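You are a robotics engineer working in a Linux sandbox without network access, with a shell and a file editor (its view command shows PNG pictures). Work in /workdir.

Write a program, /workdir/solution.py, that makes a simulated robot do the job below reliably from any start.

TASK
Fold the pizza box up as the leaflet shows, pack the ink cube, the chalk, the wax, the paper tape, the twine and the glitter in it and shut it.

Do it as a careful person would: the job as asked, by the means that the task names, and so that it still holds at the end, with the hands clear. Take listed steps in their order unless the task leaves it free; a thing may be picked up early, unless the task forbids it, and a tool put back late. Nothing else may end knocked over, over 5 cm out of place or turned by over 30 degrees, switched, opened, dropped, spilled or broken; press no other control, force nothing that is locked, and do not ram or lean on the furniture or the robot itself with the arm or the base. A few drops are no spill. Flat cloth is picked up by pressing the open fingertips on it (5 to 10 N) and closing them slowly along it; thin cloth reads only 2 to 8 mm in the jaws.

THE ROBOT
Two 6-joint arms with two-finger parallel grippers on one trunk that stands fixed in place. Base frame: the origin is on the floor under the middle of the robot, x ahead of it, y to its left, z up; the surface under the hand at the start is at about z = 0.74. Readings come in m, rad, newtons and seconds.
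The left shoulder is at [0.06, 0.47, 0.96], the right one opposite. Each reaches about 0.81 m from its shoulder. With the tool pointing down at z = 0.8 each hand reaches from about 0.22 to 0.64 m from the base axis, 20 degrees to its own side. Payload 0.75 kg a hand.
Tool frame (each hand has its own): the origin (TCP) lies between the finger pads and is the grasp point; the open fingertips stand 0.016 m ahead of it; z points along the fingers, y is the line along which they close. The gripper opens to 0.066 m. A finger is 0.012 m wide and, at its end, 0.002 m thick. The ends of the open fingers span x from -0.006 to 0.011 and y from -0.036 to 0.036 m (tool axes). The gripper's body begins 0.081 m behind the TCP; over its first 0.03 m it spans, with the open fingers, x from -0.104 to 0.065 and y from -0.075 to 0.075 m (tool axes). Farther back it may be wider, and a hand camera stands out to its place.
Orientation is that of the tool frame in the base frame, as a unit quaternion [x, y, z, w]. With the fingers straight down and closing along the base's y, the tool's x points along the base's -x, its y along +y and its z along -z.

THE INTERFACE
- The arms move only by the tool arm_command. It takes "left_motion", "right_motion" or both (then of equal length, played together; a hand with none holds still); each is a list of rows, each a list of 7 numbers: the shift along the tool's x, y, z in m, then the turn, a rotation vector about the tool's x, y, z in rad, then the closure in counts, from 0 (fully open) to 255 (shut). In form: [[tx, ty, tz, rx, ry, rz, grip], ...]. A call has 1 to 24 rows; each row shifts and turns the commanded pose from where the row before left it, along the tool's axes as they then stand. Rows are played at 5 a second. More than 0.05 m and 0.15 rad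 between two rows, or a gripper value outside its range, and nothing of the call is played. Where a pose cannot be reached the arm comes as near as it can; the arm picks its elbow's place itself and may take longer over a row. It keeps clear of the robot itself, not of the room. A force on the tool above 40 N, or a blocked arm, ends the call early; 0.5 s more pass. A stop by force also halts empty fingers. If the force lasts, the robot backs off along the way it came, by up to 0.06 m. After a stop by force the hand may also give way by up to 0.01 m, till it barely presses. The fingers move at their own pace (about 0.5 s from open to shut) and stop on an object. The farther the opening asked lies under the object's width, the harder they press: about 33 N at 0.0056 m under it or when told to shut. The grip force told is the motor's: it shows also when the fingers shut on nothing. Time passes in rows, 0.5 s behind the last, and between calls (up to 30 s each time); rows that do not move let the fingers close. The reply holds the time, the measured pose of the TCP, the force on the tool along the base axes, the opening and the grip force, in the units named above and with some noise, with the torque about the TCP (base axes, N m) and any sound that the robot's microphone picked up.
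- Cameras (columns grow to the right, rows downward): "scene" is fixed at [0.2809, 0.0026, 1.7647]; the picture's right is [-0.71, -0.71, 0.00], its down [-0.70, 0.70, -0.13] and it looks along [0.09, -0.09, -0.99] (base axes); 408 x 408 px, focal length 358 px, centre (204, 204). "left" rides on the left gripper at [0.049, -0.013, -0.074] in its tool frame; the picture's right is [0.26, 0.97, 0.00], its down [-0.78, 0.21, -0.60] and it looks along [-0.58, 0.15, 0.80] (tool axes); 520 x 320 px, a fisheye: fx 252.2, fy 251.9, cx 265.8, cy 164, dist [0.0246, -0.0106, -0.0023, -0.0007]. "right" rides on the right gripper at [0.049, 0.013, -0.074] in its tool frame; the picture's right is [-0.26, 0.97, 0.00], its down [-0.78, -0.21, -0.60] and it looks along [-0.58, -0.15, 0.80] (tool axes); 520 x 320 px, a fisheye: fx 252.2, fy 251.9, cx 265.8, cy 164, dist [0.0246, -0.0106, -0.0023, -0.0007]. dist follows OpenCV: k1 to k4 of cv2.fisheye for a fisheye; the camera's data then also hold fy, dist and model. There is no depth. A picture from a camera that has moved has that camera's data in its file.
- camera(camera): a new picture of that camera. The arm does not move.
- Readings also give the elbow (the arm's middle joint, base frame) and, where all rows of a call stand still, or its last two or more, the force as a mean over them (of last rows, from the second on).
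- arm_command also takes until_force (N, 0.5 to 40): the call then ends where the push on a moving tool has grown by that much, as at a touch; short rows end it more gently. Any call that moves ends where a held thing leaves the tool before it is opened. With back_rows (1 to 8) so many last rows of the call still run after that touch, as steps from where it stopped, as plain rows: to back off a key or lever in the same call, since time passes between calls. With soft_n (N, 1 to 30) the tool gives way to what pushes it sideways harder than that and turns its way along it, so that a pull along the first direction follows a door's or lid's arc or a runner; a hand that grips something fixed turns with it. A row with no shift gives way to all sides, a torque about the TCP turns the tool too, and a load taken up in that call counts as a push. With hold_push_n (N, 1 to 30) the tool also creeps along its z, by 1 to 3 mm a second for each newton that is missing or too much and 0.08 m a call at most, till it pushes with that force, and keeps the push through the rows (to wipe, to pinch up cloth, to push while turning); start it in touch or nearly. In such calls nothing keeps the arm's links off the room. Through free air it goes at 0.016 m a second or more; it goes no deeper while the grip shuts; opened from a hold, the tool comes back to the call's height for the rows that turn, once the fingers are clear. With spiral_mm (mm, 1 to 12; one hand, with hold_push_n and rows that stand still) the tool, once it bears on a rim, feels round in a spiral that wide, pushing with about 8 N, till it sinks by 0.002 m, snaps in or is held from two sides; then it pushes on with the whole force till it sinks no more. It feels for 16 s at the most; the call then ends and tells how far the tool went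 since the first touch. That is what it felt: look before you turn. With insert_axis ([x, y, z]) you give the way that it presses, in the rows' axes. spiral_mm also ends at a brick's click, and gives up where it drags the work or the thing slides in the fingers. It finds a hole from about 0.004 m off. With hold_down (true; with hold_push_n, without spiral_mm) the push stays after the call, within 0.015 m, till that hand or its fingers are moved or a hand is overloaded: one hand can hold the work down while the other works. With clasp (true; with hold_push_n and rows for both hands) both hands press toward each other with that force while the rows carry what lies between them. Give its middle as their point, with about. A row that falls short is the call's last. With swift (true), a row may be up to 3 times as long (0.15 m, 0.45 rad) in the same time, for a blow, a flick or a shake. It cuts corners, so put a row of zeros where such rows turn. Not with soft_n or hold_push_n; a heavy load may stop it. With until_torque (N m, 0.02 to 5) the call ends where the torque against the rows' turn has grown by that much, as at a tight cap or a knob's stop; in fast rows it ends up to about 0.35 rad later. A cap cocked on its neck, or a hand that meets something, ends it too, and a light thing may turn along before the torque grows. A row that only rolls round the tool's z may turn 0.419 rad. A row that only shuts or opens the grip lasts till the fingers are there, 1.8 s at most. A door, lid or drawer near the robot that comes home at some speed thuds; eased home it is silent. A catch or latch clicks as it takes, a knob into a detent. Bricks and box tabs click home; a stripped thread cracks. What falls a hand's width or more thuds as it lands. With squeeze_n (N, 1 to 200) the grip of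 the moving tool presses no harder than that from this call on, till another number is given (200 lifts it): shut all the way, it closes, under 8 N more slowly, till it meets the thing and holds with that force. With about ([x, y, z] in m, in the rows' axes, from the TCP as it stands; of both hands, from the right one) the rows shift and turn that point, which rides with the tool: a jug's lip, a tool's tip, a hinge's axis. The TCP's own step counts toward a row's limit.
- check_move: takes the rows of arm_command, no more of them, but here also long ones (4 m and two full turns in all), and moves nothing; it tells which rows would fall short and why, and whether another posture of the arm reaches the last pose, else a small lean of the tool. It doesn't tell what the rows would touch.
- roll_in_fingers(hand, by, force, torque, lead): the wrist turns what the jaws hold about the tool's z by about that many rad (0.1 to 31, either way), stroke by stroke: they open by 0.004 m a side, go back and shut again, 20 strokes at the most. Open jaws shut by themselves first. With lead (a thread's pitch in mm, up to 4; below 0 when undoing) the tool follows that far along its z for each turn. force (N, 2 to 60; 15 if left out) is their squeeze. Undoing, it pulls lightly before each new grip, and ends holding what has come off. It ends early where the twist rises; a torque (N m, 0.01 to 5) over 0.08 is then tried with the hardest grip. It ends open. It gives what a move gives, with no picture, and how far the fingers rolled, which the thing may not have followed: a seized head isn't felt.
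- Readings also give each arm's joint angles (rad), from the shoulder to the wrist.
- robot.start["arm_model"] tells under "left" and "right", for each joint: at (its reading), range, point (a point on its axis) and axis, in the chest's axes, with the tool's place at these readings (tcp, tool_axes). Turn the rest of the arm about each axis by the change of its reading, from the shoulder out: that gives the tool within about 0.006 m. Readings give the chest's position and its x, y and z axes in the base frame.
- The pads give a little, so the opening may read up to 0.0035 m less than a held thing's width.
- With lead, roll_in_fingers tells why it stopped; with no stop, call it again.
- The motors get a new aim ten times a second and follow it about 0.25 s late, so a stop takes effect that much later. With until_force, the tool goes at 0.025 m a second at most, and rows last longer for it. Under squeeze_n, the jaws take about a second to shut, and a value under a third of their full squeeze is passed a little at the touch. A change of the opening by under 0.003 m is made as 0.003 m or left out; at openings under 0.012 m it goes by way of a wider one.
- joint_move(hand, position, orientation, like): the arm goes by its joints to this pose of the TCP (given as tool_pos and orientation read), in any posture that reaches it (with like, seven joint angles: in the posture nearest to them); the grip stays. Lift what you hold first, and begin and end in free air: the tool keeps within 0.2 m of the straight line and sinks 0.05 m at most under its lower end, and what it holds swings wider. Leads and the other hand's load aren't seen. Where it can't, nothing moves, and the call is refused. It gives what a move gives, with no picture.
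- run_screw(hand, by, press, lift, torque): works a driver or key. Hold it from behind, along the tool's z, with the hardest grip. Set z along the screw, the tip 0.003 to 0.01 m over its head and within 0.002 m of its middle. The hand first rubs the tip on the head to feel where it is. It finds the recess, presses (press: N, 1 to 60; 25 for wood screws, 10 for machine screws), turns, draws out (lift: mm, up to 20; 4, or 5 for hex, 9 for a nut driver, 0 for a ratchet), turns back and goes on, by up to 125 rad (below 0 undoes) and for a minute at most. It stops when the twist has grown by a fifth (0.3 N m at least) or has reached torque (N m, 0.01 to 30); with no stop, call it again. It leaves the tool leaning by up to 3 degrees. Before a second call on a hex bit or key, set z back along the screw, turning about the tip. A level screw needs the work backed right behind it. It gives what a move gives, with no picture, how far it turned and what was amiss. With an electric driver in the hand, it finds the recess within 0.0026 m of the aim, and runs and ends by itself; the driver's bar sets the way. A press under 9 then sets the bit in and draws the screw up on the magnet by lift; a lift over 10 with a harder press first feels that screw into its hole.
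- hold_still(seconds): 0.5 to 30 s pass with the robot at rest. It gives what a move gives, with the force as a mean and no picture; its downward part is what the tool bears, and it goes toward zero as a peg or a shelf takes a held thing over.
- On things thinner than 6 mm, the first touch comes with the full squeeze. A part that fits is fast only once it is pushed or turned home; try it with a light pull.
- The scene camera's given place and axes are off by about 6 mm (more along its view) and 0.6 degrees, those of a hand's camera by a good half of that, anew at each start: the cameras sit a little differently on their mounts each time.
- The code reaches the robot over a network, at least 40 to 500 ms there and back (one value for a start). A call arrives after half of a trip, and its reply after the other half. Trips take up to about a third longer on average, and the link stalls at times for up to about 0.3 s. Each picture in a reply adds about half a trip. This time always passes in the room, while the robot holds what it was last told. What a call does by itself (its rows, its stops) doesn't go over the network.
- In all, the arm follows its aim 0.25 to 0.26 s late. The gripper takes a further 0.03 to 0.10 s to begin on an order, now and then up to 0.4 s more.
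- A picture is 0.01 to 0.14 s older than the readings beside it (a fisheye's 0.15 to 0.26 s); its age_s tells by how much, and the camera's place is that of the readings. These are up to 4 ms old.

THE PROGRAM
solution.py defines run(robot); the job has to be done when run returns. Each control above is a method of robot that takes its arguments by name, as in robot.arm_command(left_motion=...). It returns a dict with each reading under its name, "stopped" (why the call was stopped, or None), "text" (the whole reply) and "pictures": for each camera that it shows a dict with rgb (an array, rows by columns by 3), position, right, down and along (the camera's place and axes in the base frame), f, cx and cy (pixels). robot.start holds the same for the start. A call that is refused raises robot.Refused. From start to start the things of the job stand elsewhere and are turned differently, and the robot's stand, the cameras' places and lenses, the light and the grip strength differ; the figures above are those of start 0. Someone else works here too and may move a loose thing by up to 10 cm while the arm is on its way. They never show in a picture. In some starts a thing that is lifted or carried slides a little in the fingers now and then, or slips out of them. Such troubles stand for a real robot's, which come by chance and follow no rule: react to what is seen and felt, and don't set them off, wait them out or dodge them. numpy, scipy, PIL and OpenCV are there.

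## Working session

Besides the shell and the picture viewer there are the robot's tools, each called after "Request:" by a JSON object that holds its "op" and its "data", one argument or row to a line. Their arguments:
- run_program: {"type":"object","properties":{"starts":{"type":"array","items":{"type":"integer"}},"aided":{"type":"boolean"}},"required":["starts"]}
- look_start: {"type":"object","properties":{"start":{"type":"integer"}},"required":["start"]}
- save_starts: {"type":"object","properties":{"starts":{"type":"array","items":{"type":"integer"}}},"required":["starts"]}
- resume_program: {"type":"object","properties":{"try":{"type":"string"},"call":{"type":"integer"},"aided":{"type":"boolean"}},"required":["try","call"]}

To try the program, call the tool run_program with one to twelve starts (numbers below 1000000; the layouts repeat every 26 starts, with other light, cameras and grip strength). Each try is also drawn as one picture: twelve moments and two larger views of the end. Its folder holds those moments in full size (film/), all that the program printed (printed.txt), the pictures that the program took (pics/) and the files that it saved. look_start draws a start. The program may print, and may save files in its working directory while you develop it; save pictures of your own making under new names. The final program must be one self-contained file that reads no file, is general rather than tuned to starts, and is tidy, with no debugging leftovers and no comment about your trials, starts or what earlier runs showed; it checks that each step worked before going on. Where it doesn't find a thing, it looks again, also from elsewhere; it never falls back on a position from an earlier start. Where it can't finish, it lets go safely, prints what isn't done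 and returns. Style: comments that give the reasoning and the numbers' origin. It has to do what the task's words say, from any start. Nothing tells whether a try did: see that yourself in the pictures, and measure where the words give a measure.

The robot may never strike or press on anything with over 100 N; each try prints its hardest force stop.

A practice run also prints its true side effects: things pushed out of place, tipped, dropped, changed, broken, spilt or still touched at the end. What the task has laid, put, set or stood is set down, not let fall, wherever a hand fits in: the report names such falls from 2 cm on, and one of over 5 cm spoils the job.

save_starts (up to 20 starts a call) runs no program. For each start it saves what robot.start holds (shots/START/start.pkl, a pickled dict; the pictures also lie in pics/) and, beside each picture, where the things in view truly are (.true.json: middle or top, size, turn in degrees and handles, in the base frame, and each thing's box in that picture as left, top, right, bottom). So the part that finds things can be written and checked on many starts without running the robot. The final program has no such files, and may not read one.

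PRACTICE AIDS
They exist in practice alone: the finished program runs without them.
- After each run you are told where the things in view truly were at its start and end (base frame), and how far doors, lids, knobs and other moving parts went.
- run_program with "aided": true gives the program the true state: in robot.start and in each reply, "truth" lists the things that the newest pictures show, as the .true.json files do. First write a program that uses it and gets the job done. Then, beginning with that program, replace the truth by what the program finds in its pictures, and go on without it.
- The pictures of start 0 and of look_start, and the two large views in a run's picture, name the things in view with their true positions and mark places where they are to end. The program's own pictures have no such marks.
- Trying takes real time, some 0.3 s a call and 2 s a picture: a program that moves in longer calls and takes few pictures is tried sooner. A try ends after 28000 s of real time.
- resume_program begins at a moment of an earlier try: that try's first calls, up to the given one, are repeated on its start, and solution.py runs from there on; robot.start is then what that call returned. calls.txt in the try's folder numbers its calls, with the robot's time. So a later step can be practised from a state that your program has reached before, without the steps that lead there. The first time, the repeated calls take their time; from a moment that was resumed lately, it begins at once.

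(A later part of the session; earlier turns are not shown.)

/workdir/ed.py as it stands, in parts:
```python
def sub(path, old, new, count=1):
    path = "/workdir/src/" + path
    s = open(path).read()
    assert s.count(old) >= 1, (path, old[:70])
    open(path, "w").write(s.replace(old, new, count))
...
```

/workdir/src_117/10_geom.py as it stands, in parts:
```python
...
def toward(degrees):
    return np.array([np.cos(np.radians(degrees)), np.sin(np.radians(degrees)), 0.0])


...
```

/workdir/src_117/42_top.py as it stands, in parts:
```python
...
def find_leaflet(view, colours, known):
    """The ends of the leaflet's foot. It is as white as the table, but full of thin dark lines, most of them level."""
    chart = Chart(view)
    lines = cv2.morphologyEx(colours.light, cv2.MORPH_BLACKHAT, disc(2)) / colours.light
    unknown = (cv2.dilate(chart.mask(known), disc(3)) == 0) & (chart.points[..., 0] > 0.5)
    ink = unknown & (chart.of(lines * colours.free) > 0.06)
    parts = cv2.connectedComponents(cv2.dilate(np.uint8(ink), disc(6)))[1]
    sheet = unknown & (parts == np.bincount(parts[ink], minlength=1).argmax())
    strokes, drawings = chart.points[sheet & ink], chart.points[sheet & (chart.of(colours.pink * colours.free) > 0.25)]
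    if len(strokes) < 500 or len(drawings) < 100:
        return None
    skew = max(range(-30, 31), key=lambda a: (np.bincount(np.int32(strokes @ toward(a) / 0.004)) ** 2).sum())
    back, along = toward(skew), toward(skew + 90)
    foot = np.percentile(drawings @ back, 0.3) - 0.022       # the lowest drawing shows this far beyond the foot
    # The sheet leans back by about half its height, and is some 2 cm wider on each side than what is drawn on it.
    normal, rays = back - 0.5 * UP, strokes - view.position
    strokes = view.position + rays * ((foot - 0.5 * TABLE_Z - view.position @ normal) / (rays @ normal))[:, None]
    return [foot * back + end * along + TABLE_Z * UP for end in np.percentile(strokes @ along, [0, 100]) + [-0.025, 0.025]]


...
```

View /workdir/v/69.png

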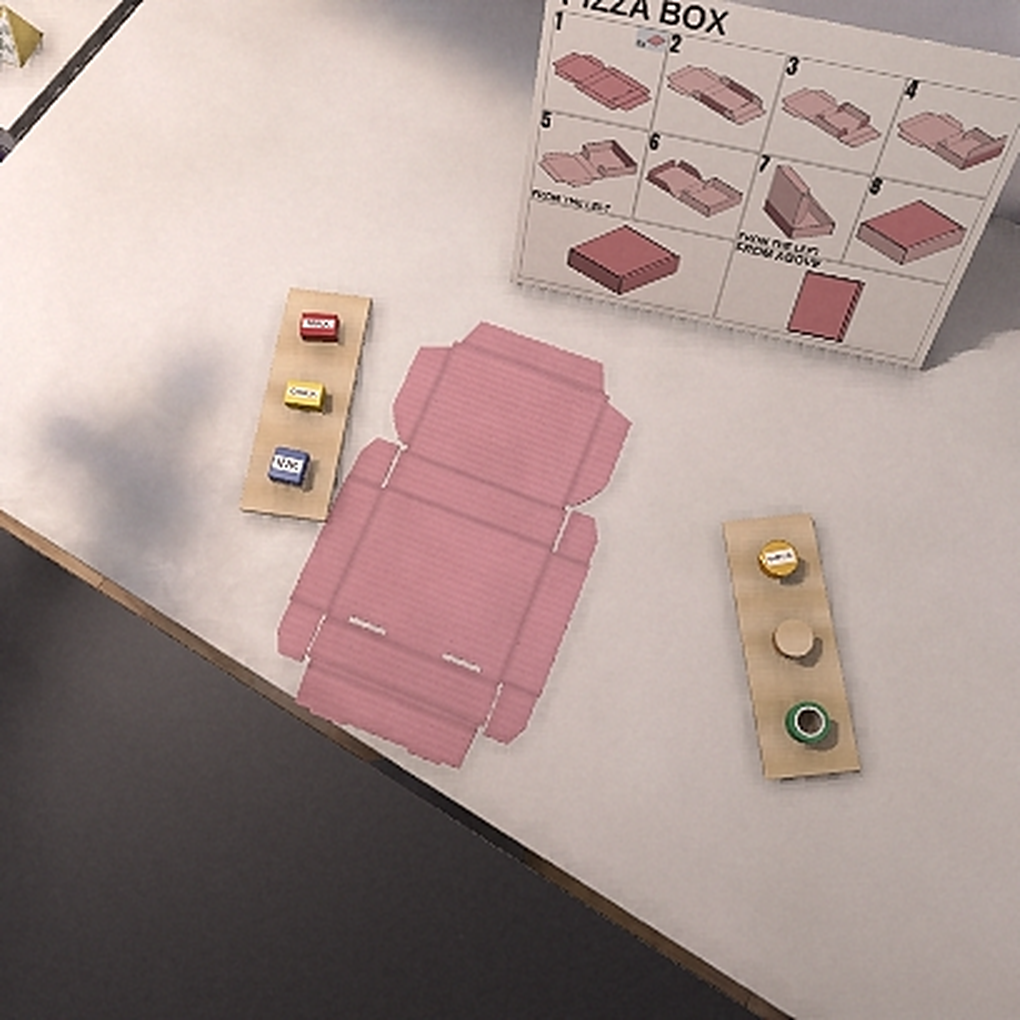

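```bash
cd /workdir; cat src/70_job.py
```

```text
# ---------------------------------------------------------------- looking and getting about

class Workshop:
    """What the robot knows of the table, how it finds that out, and how the hands get about."""

    def __init__(self, robot):
        self.hands = Hands(robot)
        self.arms = list(self.hands.arms.values())
        self.estimate = Estimate(self.hands.arms)
        self.boards, self.leaflet = [], None
        self.casts = {"left": [], "right": [], "scene": []}
        self.loose, self.stowed = {}, {}                 # sightings of things: on the table, and in the box's own frame
        self.holder, self.pressure = None, HOLD          # the arm that presses the box down, and what it is told (N)

    @property
    def box(self):
        return self.estimate.box()

    def clutter(self, but=None):
        """All that stands beside the box and in it."""
        boards = [line_of(corners[i], corners[i - 1], 0.005) for corners in self.boards for i in range(4)]
        things = [seen.foot + share * top_rim(thing)[0] @ about(UP, seen.yaw).T + UP * thing.height * MM
                  for thing, seen in self.things.items() if thing is not but for share in (1, 0.5)]
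        leaflet = []
        if self.leaflet:                 # it leans back by a quarter of its height or more, and is 0.3 m high
            foot = line_of(*self.leaflet, 0.012)
            leaflet = [foot + h * (UP + 0.25 * toward(bearing(foot[-1] - foot[0]) - 90)) for h in np.arange(0, 0.3, 0.012)]
        return [Obstacle(np.vstack(parts), *room) for parts, room in
                ((boards, (0.005, -0.002)), (things, (0.008, 0.0)), (leaflet, (0.016, 0.005))) if parts]

    def obstacles(self, box, without=(), but=None):
        return self.clutter(but) + [Obstacle(box.standing([name for name in NAMES if name not in without]), 0.008)]

    def home(self, arm):
        """Over its own shoulder's side of the table, where it hides nothing from the scene camera."""
        return Aim(np.array([0.28, arm.side * 0.5, 0.95]), attitude(0, 0, 0), OPEN)

    def travel(self, arm, end, more=()):
        """Bring a hand through free air to an aim, clear of the box, the other arm and any more obstacles."""
        if not arm.in_step or arm.solve([arm.goal])[1] < 0:
            with suppress(self.hands.robot.Refused):
                self.hands.jump(arm, arm.risen(arm.now, 0))
        other, start = self.hands.other(arm), arm.goal
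        wide_berth = [obstacle.allowing(start) for obstacle in (
            *self.obstacles(self.box), arm_obstacle(other, [other.goal]), *more, Obstacle(self.box.standing(), 0.03))]

        def crossing(height, by_home):
            stops = [arm.risen(a, TABLE_Z + height - a.p[2]) for a in (start, end)]
            stops[1:1] = [self.home(arm)] * by_home
            return stops[:1] + [aim for a, b in zip(stops, stops[1:]) for aim in swing(arm, a, b._replace(width=end.width))]

        def cost(way, limit):
            total = max(crowding(arm, line(a, b, 0.02), wide_berth[:-1], limit) for a, b in ((start, way[0]), (way[-1], end)))
            return total + crowding(arm, through(way, 0.012), wide_berth, limit - total)

        found = cheapest([(height / 2 + 0.3 * by_home, crossing(height, by_home))
                          for height in (0, 0.08, 0.13, 0.18, 0.23) for by_home in (0, 1)], cost, 1, 2 * NO_ROOM)
        if not found:
            raise Blocked(f"no free way for the {arm.name} hand")
        way = found[0][1]
        with suppress(FellShort):
            self.hands.follow({arm: line(start, way[0]) + way[1:] + line(way[-1], end)}, rest=1)
        if not arm.in_step or np.linalg.norm(arm.now.p - end.p) > 0.01:
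            self.hands.jump(arm, end)
        self.estimate.drift(arm)

    def park(self, arm):
        if np.linalg.norm(arm.goal.p - self.home(arm).p) > 0.05:
            self.travel(arm, self.home(arm))

    def park_both(self):
        """Either hand may be in the other's way."""
        with suppress(Blocked):
            self.park(self.hands.left)
        self.park(self.hands.right)
        self.park(self.hands.left)

    def turn_to(self, arm, target, distance=0.1, roll=0, doubts=()):
        """Bring a hand's camera to where it shows the target beyond the open fingertips. The box may be in any of the
        states `doubts`."""
        card = Obstacle(np.vstack([self.box.bent(state).standing(carried_by(next(iter(state))) if state else NAMES) for state in ({}, *doubts)]), 0.03, 0.012)
        away, options = bearing(target - arm.chain.shoulder), []
        for lean, swerve, turned, more in product((10, 25, 40), (0, -30, 30), range(-180, 180, 45), (0, 0.04, 0.08)):
            R = attitude(away + swerve, lean, away + swerve + turned)
            aim = Aim(target - R @ [-0.25, 0, 1] * (distance + more), R, OPEN)
            options.append((abs(wrap(swerve + turned - roll)) / 200 + lean / 300 + abs(swerve) / 300 + 5 * more, [aim]))
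        self.park(self.hands.other(arm))
        _, aims = roomiest(arm, options, self.clutter() + [card])
        if aims is None:
            raise Failed(f"the {arm.name} hand finds no place to look from")
        self.travel(arm, aims[0], [card] if doubts else [])

    def shoot(self, camera):
        """A picture, from a hand only while that stands still, and its colours."""
        picture = self.hands.picture(camera)
        colours = Colours(picture, self.casts[camera])
        if camera != "scene" and self.hands.arms[camera].opening > OPEN - 0.001:
            self.estimate.see_fingers(camera, picture, colours)
        return picture, colours

    def look(self, arm, sought=(), reach=30):
        """Refine the belief by a hand's picture, and tell whether the box was made out in it. `sought` lists the
        states to try for creases that may lie far from the belief."""
        estimate, (picture, colours) = self.estimate, self.shoot(arm.name)
        before = estimate.mean.copy(), estimate.cov.copy()
        loose = [name for state in sought[:1] for crease in state for name in carried_by(crease)]

        def misfits(box):
            """From above, a lid that stands open has much the outline of a shut one; its label tells them apart."""
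            return lid_misfits(view, box, colours) if sought and "lid" in sought[0] else 0

        mean, cov, view, share = estimate.fit(arm.name, picture, colours, reach, [name for name in NAMES if name not in loose])
        if sought:
            box = estimate.box(mean)
            estimate.expect(max(sought, key=lambda state: edge_score(view, box.bent(state), colours, NAMES) - 3 * misfits(box.bent(state))), 3)
            mean, cov, view, share = estimate.fit(arm.name, picture, colours, reach)
        box = estimate.box(mean)
        made_out = share > 0.5 and misfits(box) < 10 and (not sought or edge_score(view, box, colours, loose) >= 6)
        estimate.believe(*((mean, cov) if made_out else before))
        return made_out

    def nearest_arm(self, point):
        return min(self.arms, key=lambda arm: np.linalg.norm(point - arm.chain.shoulder))

    def measure(self, sought, arm=None):
        """Find the angles of some creases: by a hand that is over them, else from other places."""
        if arm and self.look(arm, sought):
            return
        self.withdraw()
        self.survey(sought)
        self.estimate.loosen(0.003, 1)                   # from above, a wrong angle passes for a shift of the box
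        first = next(iter(sought[0]))
        for roll in (0, 70, -70):
            middle = self.box.on(first, RINGS[first].mean(0))
            self.turn_to(self.nearest_arm(middle), middle, 0.08, roll, some(sought, 12))
            if self.look(self.nearest_arm(middle), sought):
                return
        raise Failed(f"the {first} is not to be made out")

    def watch(self, picture, colours, turns_tried=range(-24, 25, 4), sought=()):
        """Find the box in a picture from the scene camera, as it is believed or in one of some states. Tells whether it
        is no longer where it was believed."""
        estimate, view = self.estimate, self.estimate.view("scene", picture)
        found = [(*find_box(view, colours, self.box.bent(state), turns_tried), state) for state in ({}, *sought)]
        move, score, still, _, state = max(found, key=lambda find: find[3] - 50 * bool(find[4]))
        estimate.expect(state, 6)
        moved = score > still + 0.1 and score > 0.3
        if moved:
            estimate.loosen(0.02, 6, move)
            estimate.believe(*estimate.fit("scene", picture, colours, 5)[:2])
        return moved

    def overview(self):
        """A picture from the scene camera with the hands out of the way, and its colours. A camera that stands off to
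        one side has that side's arm before it in any posture; what that hides is taken from a second picture."""
        self.park_both()
        picture = self.hands.picture("scene")
        for arm in self.arms:
            if arm.side * picture["position"][1] > 0.4:
                self.travel(arm, self.home(arm)._replace(p=np.array([0.34, arm.side * 0.16, 1.03])))
                both = picture["rgb"], self.hands.picture("scene")["rgb"]
                first, second = (cv2.erode(rgb.mean(-1), disc(3)) for rgb in both)
                picture = {**picture, "rgb": np.where((first > 0.6 * second)[..., None], *both)}
                self.park(arm)
        return picture, Colours(picture, self.casts["scene"])

    def survey(self, sought=()):
        """Find all that is on the table."""
        estimate, (picture, colours) = self.estimate, self.overview()
        self.watch(picture, colours, range(-60, 61, 3), some(sought, 5))
        estimate.unsettle(sought[0] if sought else [], 10)
        mean, cov, view, share = estimate.fit("scene", picture, colours, 5)
        if share < 0.4:
            raise Failed("the box is not to be seen")
        estimate.believe(mean, cov)
        self.boards = find_boards(view, colours)
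        self.leaflet = find_leaflet(view, colours, box_outlines(self.box) + self.boards) or self.leaflet
        for thing in THINGS:
            if thing not in self.stowed:
                places = [(corners.mean(0), 0.14) for corners in self.boards]
                seen = max((find_thing(view, colours, thing, *place) for place in places), key=lambda s: s.score, default=None)
                if seen is None or seen.score < 0.3:
                    seen = find_thing(view, colours, thing, np.array([0.42, 0, TABLE_Z]), 0.5)
                self.loose[thing] = seen

    @property
    def things(self):
        """Where each thing is believed to be. Those in the box move with it."""
        box = self.box
        return {**self.loose, **{thing: seen._replace(foot=box.at(*seen.foot), yaw=seen.yaw + box.yaw) for thing, seen in self.stowed.items()}}

    def note(self, thing, seen):
        box = self.box
        self.stowed.pop(thing, None)
        self.loose[thing] = seen
        if depth_in("floor", box.local(seen.foot)) > 0:
            self.stowed[thing] = seen._replace(foot=box.local(seen.foot), yaw=seen.yaw - box.yaw)

    def packed(self, thing):
        """Whether a thing was last seen on the box's floor, clear of where the flap (x) and the wings (y) will go."""
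        seen = self.things[thing]
        rim = self.box.local(seen.foot + top_rim(thing)[0] @ about(UP, seen.yaw).T)
        return seen.score > 0 and -52 < rim[:, 0].min() and rim[:, 0].max() < 64 and np.abs(rim[:, 1]).max() < 78

    def calibrate(self):
        """Learn each arm's errors from views of the flat blank, nearer and nearer and with the wrist turned."""
        for arm in self.arms:
            for x, distance, roll in ((30, 0.2, 0), (60, 0.14, 80), (-20, 0.11, -80), (20, 0.09, 0)):
                self.turn_to(arm, self.box.at(x, 50 * arm.side, 0), distance, roll)
                self.look(arm, reach=45)

    # -- holding the box down

    def hold(self, arm, aims):
        """Press the box down with the shut fingertips; the aims were made for the box as it is believed now."""
        box = self.box
        self.travel(arm, aims[0])
        self.look(arm)
        self.holder, self.pressure = arm, HOLD
        self.press(arm, box.carry(aims, self.box)[-1])

    def press(self, arm, aim):
        """Come down on something and push as the aim asks, counting from where the fingers truly meet it."""
        near, way = line(arm.goal, raised(aim, 0.006)), unit(aim.push)
        self.hands.follow({arm: near + line(near[-1], aim._replace(push=None), 0.003) + [aim._replace(push=f * way) for f in (3, 6)]})
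        arm.set_out(arm.now)
        self.hands.follow({arm: [staying(push) for push in np.linspace(8 * way, aim.push, 4)[1:]]})

    def braced(self, arm, aims):
        """Both hands' parts when one pushes on the box. The one that holds it down keeps its pressure up, and pushes
        back in the direction in which its turret is soft; the table's friction bears the rest."""
        holder, hardest = self.holder, max((np.linalg.norm(aim.push) for aim in aims if aim.push is not None), default=0)
        wanted = np.clip(hardest + 10, HOLD - 4, HOLD)
        self.pressure = np.clip(self.pressure + np.clip(0.5 * (wanted - holder.force[2]), -4, 3), HOLD - 10, HOLD + 8)
        soft = unit(np.cross(UP, holder.goal.p - holder.chain.shoulder))
        backs = [0 if aim.push is None else -0.65 * aim.push @ soft for aim in aims]
        return {arm: aims, holder: [staying(back * soft - self.pressure * UP) for back in backs]}

    def push(self, arm, aims):
        self.hands.follow(self.braced(arm, aims))
        if self.holder.force[2] < 10:                    # the robot has let both hands go slack without a word
            self.hands.start_anew()
            raise Failed("the hands have lost their hold")

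    def let_go(self):
        arm, self.holder = self.holder, None
        if arm:
            lifted = raised(arm.goal, 0.008)
            self.hands.follow({arm: [raised(arm.goal, 0.003), lifted] + line(lifted, backed(arm.goal, 0.06))})

    def withdraw(self):
        """After a mishap: ease all pushes, let go of any card and lift both hands straight out, over all that may stand."""
        self.holder, top = None, TABLE_Z + (0.19 if self.box.angles["back"] > 20 else 0.1)
        for arm in self.arms:
            with suppress(Failed, self.hands.robot.Refused):
                here = arm.now._replace(width=min(OPEN, arm.opening + 0.012) if arm.opening > 0.001 else 0.0)
                if here.p[2] < top:
                    out = arm.risen(backed(here, 0.02), 0.04)
                    self.hands.follow({arm: [here]}, rest=3, squeeze_n=200)
                    self.hands.move(arm, out, step=0.01)
                    self.hands.move(arm, arm.risen(out, top - out.p[2]))
        self.estimate.loosen(0.01, 5)
        self.estimate.unsettle(self.estimate.bent(), 4)


# ---------------------------------------------------------------- planning

Plan = namedtuple("Plan", "total stroke helps box")
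# The slides that are weighed: along x and y, and the turn in degrees.
SLIDES = np.array(list(product(np.arange(-8, 9) * 0.015, np.arange(-7, 8) * 0.015, range(-56, 57, 8))))
Slide = namedtuple("Slide", "move bow")


def slide_way(slide, count):
    """So many moves along a slide. Turning, the blank needs more depth than at either end, so the way may bow
    toward the robot."""
    shares = np.linspace(0, 1, count)
    return np.outer(shares, slide.move) - np.outer(np.sin(np.pi * shares), [slide.bow, 0, 0])


def off_centre(y):
    """What it costs the packing when the box is not midway between the arms."""
    return 60 * np.maximum(0, np.abs(y) - 0.01)


def slid(points, box, moves):
    """Points that ride with the box, after each of these moves."""
    return (points - box.origin) @ turns(UP, np.radians(-moves[:, 2])) + (box.origin + moves * [1, 1, 0])[:, None]


def corners_of(points):
    """The points that span the others as seen from above."""
    return points[cv2.convexHull(np.float32(points[:, :2]), returnPoints=False)[:, 0]]


def strain(arm, options, box, moves):
    """For each move of the box, the rough cost of an arm's best option (price, aims): by its reach and the base plate."""
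    best = np.full(len(moves), np.inf)
    for price, aims in options:
        wrists = slid(np.array([aim.p + aim.R @ arm.chain.wrist_in_tool for aim in aims]), box, moves)
        room = arm.chain.span - np.linalg.norm(wrists - arm.chain.shoulder, axis=-1).max(1)
        points = np.vstack([hand_points(aim) for aim in aims])
        gap = slid(corners_of(points[points[:, 2] < PLATE_Z + 0.01]), box, moves)[..., 0].min(1) - PLATE_X
        pushes = [slid(np.array([aim.p, aim.p + aim.push]), box, moves) for aim in aims if aim.push is not None]
        lag = np.max([arm.chain.lag(ends[:, 0], ends[:, 1] - ends[:, 0]) for ends in pushes], 0, initial=0)
        best = np.minimum(best, price + tight(room / 0.03) + tight(gap / 0.02) + overtaxed(lag))
    return best


class Planner(Workshop):
    """Picks the stroke for each step, and slides the box to where both hands have room for it."""

    def __init__(self, robot):
        super().__init__(robot)
        self.tried = Counter()                           # how often each manner of stroke has been begun

    def plan(self, box, strokes):
        """The stroke, with the other hand's part in it, that leaves the most room with the box in this pose."""
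        best, still = Plan(NO_ROOM, None, None, box), self.obstacles(box, strokes[0].touches)
        # Card may lie under the base plate's overhang, but it cannot rise there.
        overhung = tight((strokes[0].card(box)[:, 0].min() - PLATE_X) / 0.015)
        good = [pair for arm in self.arms for pair in cheapest([(s.price + overhung, s) for s in strokes if s.arm is arm],
                                                               lambda s, limit: crowding(arm, s.outline(box), still, limit), 3)]
        for total, stroke in sorted(good, key=lambda pair: pair[0]):
            other, helps = self.hands.other(stroke.arm), []
            for options, card, working in stroke.helps(box, other) if total < best.total else []:
                obstacles = [arm_obstacle(stroke.arm, working), Obstacle(card, 0.008), *stroke.hazards(box), *still[:-1]]
                more, aims = roomiest(other, options, obstacles, best.total - total)
                total, helps = total + more, helps + [aims]
            if total < best.total:
                best = Plan(total, stroke, helps, box)
        return best

    def gaps(self, box, moves):
        """For each move, the room (m) between the box and all beside it. Flat card can pass 4 cm under the base plate."""
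        others = np.vstack([obstacle.points for obstacle in self.clutter()])
        others = others[(others[:, 2] < TABLE_Z + 0.03) & (np.abs(box.local(others)[:, :2]) > [69, 86]).any(1)][::2]
        seen_from_box = np.float32((others - box.origin - moves[:, None] * [1, 1, 0]) @ turns(UP, np.radians(moves[:, 2])) + box.origin)
        gaps = [slid(corners_of(points), box, moves)[..., 0].min(1) - PLATE_X + under
                for points, under in ((np.vstack(box_outlines(box)), 0.04), (box.standing(), -0.01)) if len(points)]
        for names in (carried_by("lid"), set(NAMES) - set(carried_by("lid"))):
            points = np.vstack([box.on(name, RINGS[name]) for name in names])
            points = np.float32(points[points[:, 2] < TABLE_Z + 0.04, :2])
            if len(points) > 20:
                hull = cv2.approxPolyDP(cv2.convexHull(points), 0.001, True)[:, 0]
                normals = np.float32([unit([b[1] - a[1], a[0] - b[0]]) for a, b in zip(hull, np.roll(hull, -1, 0))])
                gaps.append((seen_from_box[..., :2] @ normals.T - (normals * hull).sum(1)).max(-1).min(-1))
        return np.min(gaps, 0)

    def grip_for(self, box, slide):
        """The cost, the arm and the aim for pinching a side wall and sliding the box by it."""
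        best, lid = (NO_ROOM, None, None), Obstacle(box.standing(carried_by("back")), 0.008)
        for arm in self.arms:
            if box.angles["side" + arm.mark] > 65:
                options = []
                for price, aim in side_grips(box, arm):
                    way = [box.carry([aim], box.slid(move))[0] for move in slide_way(slide, 4)]
                    options.append((price + lid.price(hand_gap(aim, lid.points)), [raised(aim, 0.05), *way, raised(way[-1], 0.05)]))
                total, aims = roomiest(arm, options, self.clutter(), best[0])
                best = (total, arm, aims[1]) if aims else best
        return best

    def better_place(self, strokes, now, centred):
        """The slide after which a step costs least, if that is under what it costs now."""
        box = self.box

        def guess(moves):
            least = np.inf
            for arm in {stroke.arm for stroke in strokes}:
                own, other = [s for s in strokes if s.arm is arm], self.hands.other(arm)
                helps = min(own, key=lambda s: s.price).helps(box, other)
                least = np.minimum(least, strain(arm, [(s.price, s.outline(box)) for s in own], box, moves)
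                                   + sum(strain(other, options[::max(1, len(options) // 40) | 1], box, moves) for options, _, _ in helps))
            return least + centred * off_centre(box.origin[1] + moves[:, 1])

        return self.best_slide(guess, lambda move: self.plan(box.slid(move), strokes).total
                               + centred * off_centre(box.origin[1] + move[1]), now)

    def best_slide(self, guess, cost, now):
        """The slide with the least cost(move), if that is under the cost now. guess(moves) ranks many moves roughly."""
        box = self.box
        gaps, least = self.gaps(box, SLIDES), min(0.003, self.gaps(box, np.zeros((1, 3)))[0] - 0.002)
        moves, gaps = SLIDES[gaps > least], gaps[gaps > least]
        # Square and midway between the arms, the box is more likely to suit the steps after this one, too.
        rough = (guess(moves) + 0.5 * tight((gaps - least) / (0.016 - least)) + np.abs(box.origin[1] + moves[:, 1])
                 + np.abs(box.yaw + moves[:, 2]) / 150 + 0.3 * np.linalg.norm(moves[:, :2], axis=1))
        best, tried = (now, None), []
        for move in moves[np.argsort(rough)[:300]]:
            if len(tried) >= (3 if best[0] < 1.5 else 10):
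                break
            if any((np.abs(move - old) < [0.02, 0.02, 10]).all() for old in tried):
                continue
            slides = (Slide(move, bow) for bow in (0, 0.015, 0.03, 0.045))
            slide = next((slide for slide in slides if self.gaps(box, slide_way(slide, 12)).min() > least), None)
            if slide:
                tried.append(move)
                effort = 0.3 + 0.3 * self.grip_for(box, slide)[0]
                if effort < 1.2:
                    total = cost(move) + effort
                    best = (total, slide) if total < best[0] else best
        return best[1]

    def slide(self, slide):
        """Take the box by a side wall and slide it over the table."""
        hands, planned = self.hands, self.box
        _, arm, grip = self.grip_for(planned, slide)
        self.park(hands.other(arm))
        self.arrive(arm, raised(grip._replace(width=OPEN), 0.05))
        box, end = self.box, planned.slid(slide.move)
        grip, = planned.carry([grip], box)
        move = np.array([*(end.origin - box.origin)[:2], end.yaw - box.yaw])
        hands.move(arm, grip, step=0.015)
        hands.follow({arm: [grip._replace(width=0.0)]}, rest=4, squeeze_n=15)
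        if arm.opening < 0.0005:
            raise Failed("the fingers missed the side wall")
        way = slide_way(slide._replace(move=move), 6 + int(max((np.linalg.norm(move[:2]) + slide.bow) / 0.01, abs(move[2]) / 3)))
        hands.follow({arm: [box.carry([grip._replace(width=0.0)], box.slid(step))[0] for step in way]})
        self.estimate.loosen(0.005, 3, move)
        hands.follow({arm: [arm.goal._replace(width=0.03)]}, rest=2, squeeze_n=200)
        hands.move(arm, raised(arm.goal._replace(width=OPEN), 0.05), rest=1)
        self.look(arm)

    def arrive(self, arm, aim):
        """Go to where a hand starts work on the box, and make sure that the box is still there."""
        self.travel(arm, aim)
        if self.watch(*self.shoot("scene")):
            raise Failed("the box has been moved")
        if not self.look(arm):
            raise Failed(f"the {arm.name} hand does not make out the box")

    def arrange(self, strokes, centred=False):
        """The plan for a step, with the box slid to a better place if the room is scant here."""
        for stroke in strokes:                           # what has failed is best tried in another way
            stroke.price += 0.3 * self.tried[stroke.manner]
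        plan = self.plan(self.box, strokes)
        for enough in (1.4, 2.0):
            cost = plan.total + centred * off_centre(self.box.origin[1])
            slide = self.better_place(strokes, cost, centred) if cost > enough else None
            if slide is None:
                break
            self.slide(slide)
            plan = self.plan(self.box, strokes)
        if plan.stroke is None:
            raise NoRoom("the hands have no room for it")
        return plan

    def get_ready(self, strokes):
        """Plan a step, hold the box down and bring the working hand over its start."""
        self.let_go()
        plan = self.arrange(strokes)
        arm = plan.stroke.arm
        self.tried[plan.stroke.manner] += 1
        self.park(arm)
        self.hold(self.hands.other(arm), plan.box.carry(plan.helps[0], self.box))
        self.arrive(arm, plan.stroke.outline(self.box)[0])
        return plan
```

```bash
cd /workdir; python3 - <<'E'
from ed import *
sub('src/42_top.py','''    skew = max(range(-30, 31), key=lambda a: (np.bincount(np.int32(strokes @ toward(a) / 0.004)) ** 2).sum())
''','''
    def sharpness(degrees):
        """Counted along the right direction, the level lines stand out as narrow peaks."""
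        counts = np.convolve(np.bincount(np.int32(strokes @ toward(degrees) / 0.003)), [1, 2, 1])
        return ((counts[2:] - counts[:-2]) ** 2).sum()

    skew = max(range(-30, 31), key=sharpness)
''')
E
cat src/80_fold.py src/90_run.py
```

```text
# ---------------------------------------------------------------- folding

KEPT = 0.57                              # the share of its greatest bend that a crease keeps, as measured
FRONT = carried_by("front")
# The states in which the front wall and the lid come to rest. Others would look much the same from above.
RAISED = states({"front": range(0, 61, 4), "top": range(0, 31, 6), "inner": [2]})
UNROLLED = states({"front": range(46, 59, 4), "top": range(20, 61, 8), "inner": range(0, 71, 10)})
OPENED = states({"back": range(0, 70, 2)})
ROLLED = [dict.fromkeys(FRONT, 89)]
UNSHUT = states({"back": range(35, 66, 5), "lid": range(0, 67, 6), "flap": [66]})
SHUT = states({"back": (84, 89), "lid": range(80, 97, 4), "flap": [88]})


class Folder(Planner):
    """The steps of the leaflet. Each crease is bent well past its place, kept there for two seconds and eased back."""

    def __init__(self, robot):
        super().__init__(robot)
        self.more = dict.fromkeys(CREASES, 0.0)          # degrees to bend further where a crease has kept too little
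        self.rolled = False                              # whether a go at the roll has been begun

    def catch_edge(self, stroke):
        """Press a fingertip against the cut edge of a flap that lies flat. Gives the flap's angle that the height of
        the fingertip suggests while that is on the table."""
        arm, box = stroke.arm, self.box
        beside = stroke.on_edge(box, 0, off=0.004)
        down = line(arm.goal, raised(beside, 0.008), 0.02) + line(raised(beside, 0.008), beside, 0.003)
        across = [beside] * 2 + [stroke.on_edge(box, 0, off=0.002)] + [stroke.on_edge(box, 0, f) for f in (0, 3, 6, 8)]
        across += [stroke.on_edge(box, 2, f) for f in np.linspace(10, stroke.grip(0), 3)]
        # The fingertip bears on the table with 4 N till it has the edge, so that it cannot ride over the card.
        across = [aim._replace(push=aim.push - 4 * UP) for aim in across]
        self.push(arm, down + across[:5])
        level, _ = stroke.lifted(box, arm.now)
        self.push(arm, across[5:])
        return np.clip(level, -5, 5)

    def lift_edge(self, stroke):
        """Lift a flat flap by its cut edge and lay it down again. Each aim starts from where the finger truly is: one
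        that ran ahead would make the soft arm ease its push on the edge. Tells how far the flap followed the finger,
        and whether it then got away: the edge can slip off the pad, and the flap can flip up."""
        arm, box, lift = stroke.arm, self.box, 0.0
        level = self.catch_edge(stroke)
        angle, run_on = stroke.lifted(box, arm.now)
        lost = run_on > 0.02                             # more than the belief's error: the finger rode over the card
        for _ in range(24):
            if lost or angle - level >= stroke.LIFT:
                break
            arm.set_out(stroke.on_edge(box, angle - 6, off=-run_on))
            self.push(arm, [stroke.on_edge(box, angle + 3, stroke.grip(angle - level), -run_on, lift)] * 2)
            rise, further = stroke.lifted(box, arm.now)
            lost = abs(further - run_on) > 0.006 or rise > angle + 12
            if not lost:
                angle, run_on, lift = rise, further, np.clip(lift + 0.7 * (angle + 3 - rise), 0, 18)
        if lost:
            self.push(arm, [Aim(arm.now.p + UP * 0.005, arm.goal.R, OPEN)])
        else:
            back = zip(np.linspace(angle, 10, 4), np.linspace(1, 0.3, 4) * stroke.grip(angle))
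            self.push(arm, [stroke.on_edge(box, a, f, -run_on) for a, f in back] + [stroke.on_edge(box, 10, off=0.004)])
        self.hands.move(arm, raised(stroke.on_edge(box, 0, off=0.004), 0.04 + 0.01 * lost), rest=1)
        self.estimate.loosen(0.006, 4)
        return angle - level, lost

    def stand_up(self, stroke):
        """Push a flap that stands off the table past the 26 degrees at which its crease resists most."""
        arm, box, stood = stroke.arm, self.box, stroke.STOOD
        start = box.angles[stroke.name]
        ramp = [stroke.behind(box, start, stroke.force(start) * share) for share in (0, 1 / 3, 2 / 3)]
        self.push(arm, line(arm.goal, stroke.behind(box, start, off=0.005), 0.006) + ramp[:2])
        if start > stood:
            return
        met, harder, lifts = stroke.reach(box, arm.now), stroke.behind(box, stood, 1.1 * stroke.force(0)), [0, 3, 6, 9]
        self.push(arm, ramp[2:] + [stroke.behind(box, a, stroke.force(a)) for a in np.r_[start:45:3, max(45, start):stood + 1:5]])
        while start < 20 and met - stroke.reach(box, arm.now) < 0.25 * stroke.length * MM:
            if not lifts:
                raise Failed("it does not give")
            self.push(arm, [harder._replace(push=harder.push + lifts.pop(0) * UP)] * 2)
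        if arm.goal.p[2] - arm.now.p[2] > 0.005:         # friction holds the finger down, where it would jam at the crease
            self.push(arm, [stroke.behind(box, stood, 3)] * 3)

    def bend_flap(self, stroke):
        """Push a flap over, and ease it back."""
        arm, box, end = stroke.arm, self.box, stroke.end
        self.stand_up(stroke)
        angles = np.arange(max(box.angles[stroke.name], stroke.STOOD + 5), end - 15, 5)
        self.push(arm, [stroke.behind(box, a, stroke.force(a)) for a in angles])
        asked, got = angles[-1], stroke.bent(box, arm.now)
        for _ in range(4):
            if got < end - 3:
                more = np.linspace(asked, asked + min(20, end - got), 4)[1:]
                self.push(arm, [stroke.behind(box, a, 7) for a in more])
                asked, got = more[-1], stroke.bent(box, arm.now)
        self.hands.wait(2)
        rest = KEPT * got - 8
        back = [stroke.behind(box, a, f) for a, f in zip(np.linspace(got, rest, 8), np.linspace(4, 0, 8))]
        clear = stroke.behind(box, rest, off=0.004)
        self.push(arm, back + [clear] + line(clear, raised(clear, 0.038)))
        self.hands.move(arm, arm.goal._replace(width=OPEN), rest=2)
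        self.estimate.loosen(0.006, 3)

    def fold_flap(self, name, arms, stations, wanted):
        """Bend a side, a wing or the lid's flap so that it comes to rest at about the wanted angle."""
        stroke = self.get_ready(FlapStroke.options(arms, name, wanted / KEPT + self.more[name], stations)).stroke
        if self.box.angles[name] < 13:                   # from above, smaller angles look much like none
            lifted, lost = self.lift_edge(stroke)
            self.estimate.expect({name: 0.6 * max(0, lifted - 11)}, 2)     # the first 11 degrees are elastic
            self.look(stroke.arm, states({name: range(0, 46, 3)}) if lost else ())
            if lifted < 17 and self.box.angles[name] < 13:
                raise Failed("its edge slipped off the finger")
        self.bend_flap(stroke)
        self.estimate.expect(dict.fromkeys(carried_by(name)[1:], -6), 6)   # a side's ears rub on the card under them
        self.measure(states({name: range(0, 130, 4)}), stroke.arm)
        short = wanted - self.box.angles[name]
        self.more[name] += np.clip(short, 0, 5) / KEPT if short < 20 else 0     # with more the finger had slipped

    def fold_ear(self, name, arm):
        hands = self.hands
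        stroke = self.get_ready(EarStroke.options([arm], name, 86 / KEPT + self.more[name])).stroke
        box = self.box
        start = box.angles[name]
        hands.follow({arm: line(arm.goal, stroke.aim(box, start, 0.04), 0.015) + [stroke.aim(box, start)]}, rest=4, squeeze_n=10)
        if arm.opening < 0.0005:
            raise Failed("the fingers missed it")
        hands.follow({arm: [stroke.aim(box, a) for a in np.linspace(start, stroke.end, 24)]})
        hands.wait(2)
        back, last = [stroke.aim(box, a) for a in np.linspace(stroke.end, 95, 9)], stroke.last(box)
        hands.follow({arm: back + line(back[-1], last, 0.003) + [last._replace(width=0.03)]}, rest=2)
        hands.move(arm, raised(arm.goal, 0.04), raised(arm.goal._replace(width=OPEN), 0.05), rest=1, squeeze_n=200)
        self.estimate.expect({stroke.side: 83}, 4)
        self.estimate.loosen(0.003, 2)
        self.measure(states({name: range(-10, 130, 5)}), arm)
        self.more[name] = 8 * (40 < self.box.angles[name] < 80)

    def raise_front(self):
        stroke = self.get_ready(FrontStroke.options(self.arms, "front", 88, (0, -15, 15))).stroke
        hands, arm, angles = self.hands, stroke.arm, self.box.angles
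        if angles["front"] + angles["top"] < 20:
            lifted, lost = self.lift_edge(stroke)
            if lifted < 17 and not lost:                 # the edge gets away when the wall top's crease gives
                raise Failed("its edge does not come up")
            self.estimate.expect({"front": 1, "top": 15}, 4)
            self.look(arm)
        box = self.box
        against = partial(stroke.against, box)

        def push_over(path):
            ramp = [against(*path[0, :3], path[0, 3] * share) for share in (0, 0.3, 0.6)]
            self.push(arm, line(arm.goal, against(*path[0, :3], off=0.006), 0.006) + ramp + sum(stages(against, path, 7), []))

        push_over(stroke.BREAK)
        pins = [stroke.pinning(box, *node) for node in np.linspace((40, 0), (6, 10), 10)]
        hands.rub(self.braced(arm, line(arm.goal, pins[0], 0.004) + pins[1:]))
        hands.rub(self.braced(arm, pins[-1:]), rest=10)
        hands.rub(self.braced(arm, pins[:4:-2] + line(pins[5], against(2, 28, 12, off=0.006), 0.004)))
        push_over(stroke.RAISE)
        hands.wait(2)
        rest = 42, 32, 20
        self.push(arm, [against(*node) for node in np.linspace(stroke.RAISE[-1], (*rest, 0), 10)] + [against(*rest, off=0.006)])
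        hands.move(arm, raised(arm.goal._replace(width=OPEN), 0.05), rest=1)
        self.estimate.loosen(0.006, 3)
        self.measure(RAISED, arm)

    def straighten(self, arm):
        """Pinch a side upright. One that leans outward lifts its ears into the way of the inner wall."""
        name, hands = "side" + arm.mark, self.hands
        box = self.box.bent({name: 92})
        options = [(price, [raised(aim._replace(width=OPEN), 0.05), aim]) for price, aim in side_grips(box, arm)]
        _, aims = roomiest(arm, options, self.obstacles(box, [name]))
        if aims:
            self.park(hands.other(arm))
            self.arrive(arm, aims[0])
            grip, = box.carry(aims[1:], self.box)
            hands.move(arm, grip._replace(width=0.04), step=0.015)
            hands.follow({arm: [grip._replace(width=0.0)]}, rest=12, squeeze_n=15)
            hands.follow({arm: [grip]}, rest=2, squeeze_n=200)
            hands.move(arm, raised(grip._replace(width=OPEN), 0.06), rest=1)
            self.estimate.expect({name: 83}, 4)
            self.estimate.loosen(0.005, 3)

    def roll_front(self):
        """Roll the wall's top and the inner wall over, and press the tabs home."""
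        strokes = RollStroke.options(self.arms)
        if self.rolled:                                      # the plain stroke needs less room, so it stays as a last resort
            strokes = LimpRollStroke.options(self.arms) + RollStroke.options(self.arms, 1.5)
            for arm in self.arms:
                self.straighten(arm)
        hands, plan = self.hands, self.get_ready(strokes)
        stroke, arm, box = plan.stroke, plan.stroke.arm, self.box
        (start, *legs), hands.heard, self.rolled = stroke.legs(box, 8), "", True
        hands.move(arm, *start, step=0.015)
        for aims in legs:
            hands.rub(self.braced(arm, aims))
        self.rock(stroke, box)
        self.estimate.expect(dict(zip(FRONT, stroke.SHUT)), 1)
        self.let_go()
        self.latch(hands.other(arm), plan.box.carry(plan.helps[1], box))
        hands.move(arm, raised(arm.goal, 0.04), raised(arm.goal._replace(width=OPEN), 0.06), rest=1)
        if self.clicked():                                   # the doubled wall traps the front ears, and they the sides
            self.estimate.expect(dict.fromkeys(["side+", "side-", "front ear+", "front ear-"], 89), 2)
        self.estimate.loosen(0.005, 3)
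        self.measure(ROLLED + UNROLLED, arm)

    def rock(self, stroke, box):
        """Pinch the inner wall against the front wall, till the tabs have passed over the floor to their slots."""
        hands, arm, (first, last) = self.hands, stroke.arm, stroke.ROCK
        hands.rub({self.holder: [staying(-20 * UP)]})        # the pinch may lever the box up against the holding hand
        for _ in range(4):
            wide = stroke.pinch(box, *first)._replace(width=first[2] + 0.002)
            hands.rub({arm: line(arm.goal, wide, 0.004)}, squeeze_n=200)
            if arm.now.p[2] - wide.p[2] > 0.012:
                raise Failed("the inner wall has caught on the ears")
            hands.rub({arm: [stroke.pinch(box, *first)._replace(width=0.0)]}, rest=2)
            for lean, depth, _ in np.linspace(first, last, 6)[1:]:
                hands.rub({arm: [stroke.pinch(box, lean, depth, arm.opening)._replace(width=0.0)]}, rest=1)
            hands.wait(1)
            if arm.opening < stroke.PASSED[0]:
                raise Failed("the fingers missed the wall")
            if arm.opening < stroke.PASSED[1]:
                hands.rub({arm: [stroke.pinch(box, *last)._replace(width=0.0)]}, rest=2, squeeze_n=9)
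                return
        raise Failed("its tabs do not get to their slots")

    def clicked(self):
        return "click" in self.hands.heard

    def bear_down(self, arm, way, force, least):
        """Raise a hand's push (N) step by step, till the tabs have clicked and it reads so much. The robot would stop
        at a reading of 40 N; the reading includes the joints' friction. Gives the push that was last asked for."""
        try:
            while not (self.clicked() and arm.force[2] >= least) and np.linalg.norm(arm.force) < 35 and force < 55:
                force += np.clip((36 - arm.force[2]) / 3, 1.5, 5)
                self.hands.rub({arm: [staying(force * way)]}, rest=2)
        except Failed:
            return 14
        return force

    def latch(self, arm, aims):
        """Press the ridge of the wall that the other hand pinches, which drives the tabs into their slots."""
        hands, pincher, way = self.hands, self.hands.other(arm), unit(aims[1].push)
        self.travel(arm, aims[0])
        self.press(arm, aims[1]._replace(push=14 * way))
        force = self.bear_down(arm, way, 14, 0)
        # Without the friction of the pinch the same push seats the tabs fully.
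        hands.rub({pincher: [pincher.goal._replace(width=0.02)]}, rest=2, squeeze_n=200)
        self.bear_down(arm, way, force - 4, 26)
        hands.follow({arm: [arm.goal] + through([arm.goal, raised(arm.goal, 0.012), raised(backed(arm.goal, 0.04), 0.025)], 0.01)})

    def raise_back(self):
        hands, stroke = self.hands, self.get_ready(BackStroke.options(self.arms, 95)).stroke
        arm, box = stroke.arm, self.box
        start = box.angles["back"]
        hands.follow({arm: line(arm.goal, stroke.aim(box, start, 0.03), 0.015) + [stroke.aim(box, start)]}, rest=4, squeeze_n=10)
        if arm.opening < 0.0005:
            raise Failed("the fingers missed the wing")
        hands.follow({arm: [stroke.aim(box, a) for a in np.linspace(start, stroke.end, 32)]})
        hands.wait(2)
        hands.follow({arm: [stroke.aim(box, a) for a in np.linspace(stroke.end, 50, 12)] + [stroke.aim(box, 50, 0.03)]}, rest=2)
        hands.move(arm, backed(arm.goal, 0.04), backed(arm.goal._replace(width=OPEN), 0.06), rest=1, squeeze_n=200)
        self.estimate.expect({"lid": 0}, 3)
        self.estimate.unsettle(["wing" + arm.mark, "back ear+", "back ear-"], 3)
        self.estimate.loosen(0.005, 3)
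        self.measure(OPENED, arm)

    def lid_strokes(self):
        return LidStroke.options(self.arms, "back", 90, (0, -20, 20))

    def lower_lid(self, stroke, hold):
        """Stand the back wall up and bend the lid down till its flap is about to pass over the front wall."""
        hands, arm, other, box = self.hands, stroke.arm, self.hands.other(stroke.arm), self.box
        self.park(arm)
        self.travel(other, hold[0])
        self.look(other)
        self.press(other, box.carry(hold, self.box)[1])
        self.arrive(arm, stroke.outline(self.box)[0])
        box = self.box
        start = box.angles["back"], box.angles["lid"]
        hands.move(arm, stroke.aim(box, *start, off=0.015), step=0.015)
        hands.move(arm, stroke.aim(box, *start), step=0.005)
        nodes = np.r_[np.linspace(start, (90, start[1]), 9)[1:], np.linspace((90, start[1]), (90, 45), 17)[1:]]
        hands.follow({arm: [stroke.aim(box, *node, 2) for node in nodes]})
        lifted = raised(other.goal, 0.004)
        hands.follow({other: [other.goal, lifted] + line(lifted, backed(other.goal, 0.08))})
        hands.follow({arm: [stroke.aim(box, 90, a, 2) for a in np.linspace(45, stroke.LOWERED, 9)[1:]]}, rest=1)
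        self.estimate.expect({"back": 89, "lid": stroke.LOWERED}, 3)
        self.estimate.loosen(0.006, 2)
        self.look(arm)

    def tuck_lid(self):
        hands, plan = self.hands, self.arrange(self.lid_strokes())
        stroke, arm, other = plan.stroke, plan.stroke.arm, hands.other(plan.stroke.arm)
        self.tried[stroke.manner] += 1
        self.lower_lid(stroke, plan.box.carry(plan.helps[0], self.box))
        box, ahead = self.box, self.box.axes[:, 0]
        hands.move(arm, stroke.jig(box, *stroke.TUCK[0]), step=0.004)
        above, clear, stop = plan.box.carry(plan.helps[1], box)
        self.travel(other, above)
        hands.follow({other: line(above, clear, 0.015) + line(clear, stop, 0.003)})
        for aims in stages(partial(stroke.jig, box), stroke.TUCK, 4):
            hands.rub({arm: aims, other: [stop._replace(push=-max(0, aim.push @ ahead) * ahead) for aim in aims]})
        # A flap that has missed the way in stands on the front wall and keeps the lid from following.
        if arm.now.p[2] - arm.goal.p[2] < 0.005:
            hands.rub({arm: [stroke.on_lid(box, *stroke.CLOSE[0])]}, rest=2)
            for aims in stages(partial(stroke.on_lid, box), stroke.CLOSE, 4):
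                hands.rub({arm: aims})
            hands.wait(2)
        hands.move(other, clear, raised(clear, 0.08))
        self.park(other)
        self.leave_lid(arm)

    def press_lid(self):
        """Press a lid home whose flap is in."""
        box, best = self.box, (NO_ROOM, None)
        for arm in self.arms:
            spots = [(abs(y) / 300, "lid", 205, y) for y in (0, -30, 30)]
            total, aims = roomiest(arm, holds(box.bent({"back": 89, "lid": 92}), arm, spots, 10), self.clutter(), best[0])
            best = (total, arm, aims) if aims else best
        if best[1] is None:
            raise NoRoom("no hand reaches the lid")
        _, arm, (_, down) = best
        self.park(self.hands.other(arm))
        self.arrive(arm, raised(down._replace(width=OPEN), 0.07))
        down, = box.carry([down], self.box)
        self.hands.move(arm, raised(down, 0.03), rest=2)
        self.hands.move(arm, raised(down, 0.008), step=0.004)
        self.press(arm, down)
        self.hands.wait(2)
        self.leave_lid(arm)

    def leave_lid(self, arm):
        """A lid that has not stayed follows the finger up, so the hand rises till it is over the open lid's edge."""
        here = arm.goal
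        self.hands.follow({arm: line(here, raised(here, 0.02), 0.004) + line(raised(here, 0.02), raised(here._replace(width=OPEN), 0.14))}, rest=2)
        self.estimate.loosen(0.005, 3)
        self.measure(SHUT + UNSHUT, arm)

    def flap_in(self):
        """Nothing else would keep the lid so far down."""
        return self.box.angles["back"] + self.box.angles["lid"] > 164

    def shut_lid(self):
        self.let_go()
        if not self.flap_in():
            self.tuck_lid()
        if self.flap_in() and not self.is_shut():
            self.press_lid()

    def is_shut(self):
        """Level is 180 degrees; pressed home, the lid sinks some 3 more."""
        return self.box.angles["back"] + self.box.angles["lid"] > 177


# ---------------------------------------------------------------- the job

# What is to be done, how, the test of whether it is, and the creases to look for again after a mishap.
Step = namedtuple("Step", "what act done sought")


class Job(Packer):

    TRIES = 6

    def bent_to(self, least):
        return lambda: all(self.box.angles[name] >= degrees for name, degrees in least.items())

    def flap_step(self, what, name, arms, stations, wanted, least):
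        return Step(f"fold the {what} up", partial(self.fold_flap, name, arms, stations, wanted),
                    self.bent_to({name: least}), states({name: range(0, 130, 3)}))

    def ear_step(self, ear, arm):
        name, side = ear + arm.mark, "side" + arm.mark
        return Step(f"fold the {arm.name} {ear} in", partial(self.fold_ear, name, arm),
                    self.bent_to({name: 75, side: 72}), states({name: range(-12, 110, 8), side: range(60, 91, 6)}))

    def steps(self, arms):
        """The leaflet's steps, with the packing before the last; of each pair that of the first arm comes first."""
        anywhere, rolled = (0, -25, 25, -50, 50), self.bent_to({"front": 80, "top": 70, "inner": 70})
        return (
            [self.flap_step(arm.name + " side", "side" + arm.mark, [arm], anywhere, 84, 75) for arm in arms]
            + [self.ear_step(ear, arm) for arm in arms for ear in ("front ear", "back ear")]
            + [Step("raise the front wall", self.raise_front, self.bent_to({"front": 30}), RAISED),
               Step("roll the front wall over and lock it", self.roll_front, lambda: self.clicked() and rolled(), ROLLED + UNROLLED)]
            # A wing that leans outward would land on the side wall. The flap is to press against the front wall.
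            + [self.flap_step(arm.name + " wing", "wing" + arm.mark, [arm], (184, 164, 204), 95, 88) for arm in arms]
            + [self.flap_step("lid's flap", "flap", self.arms, anywhere, 64, 55),
               Step("raise the back wall", self.raise_back, self.bent_to({"back": 30}), OPENED),
               Step("make room for the lid", self.make_room, None, OPENED)]
            + [Step(f"pack the {thing.name}", partial(self.pack, thing), partial(self.packed, thing), OPENED) for thing in THINGS]
            + [Step("see that all is in the box", self.take_stock, None, OPENED),
               Step("shut the lid", self.shut_lid, self.is_shut, SHUT + UNSHUT)])

    def get_bearings(self):
        for arm in self.arms:
            self.hands.jump(arm, self.home(arm))
        self.survey()
        self.calibrate()
        self.survey()

    def carry_out(self, step):
        """Do a step till it is seen to be done; after each mishap, with the hands withdrawn, look at everything anew."""
        for count in range(self.TRIES):
            try:
                if count and step.sought:
                    self.measure(step.sought)
                elif count:
                    self.withdraw()
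                    self.survey()
                if not (step.done and step.done()):
                    step.act()
                if not step.done or step.done():
                    return True
                print(f"{step.what}: not as it should be yet")
            except (Failed, self.hands.robot.Refused) as why:
                print(f"{step.what}: {why}")
        return False

    def do(self):
        """Gives the steps that are not done."""
        if not self.carry_out(Step("find the box and the things", self.get_bearings, None, None)):
            return self.steps(self.arms)
        # The side that is folded second has the first in the way of the holding hand, so the easier one comes first.
        steps = self.steps(sorted(self.arms, key=lambda arm: self.plan(self.box, FlapStroke.options([arm], "side" + arm.mark, 147, (0,))).total))
        while steps and self.carry_out(steps[0]):
            steps.pop(0)
        return steps


def run(robot):
    job = Job(robot)
    left = job.do()
    job.withdraw()
    with suppress(Failed, robot.Refused):
        job.park_both()
    print("Not done: " + "; ".join(step.what for step in left) if left else "The box is folded, packed and shut.")Traceback (most recent call last):
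  File "<stdin>", line 2, in <module>
  File "/workdir/ed.py", line 3, in sub
    s = open(path).read()
        ~~~~^^^^^^
FileNotFoundError: [Errno 2] No such file or directory: '/workdir/src/src/42_top.py'
```

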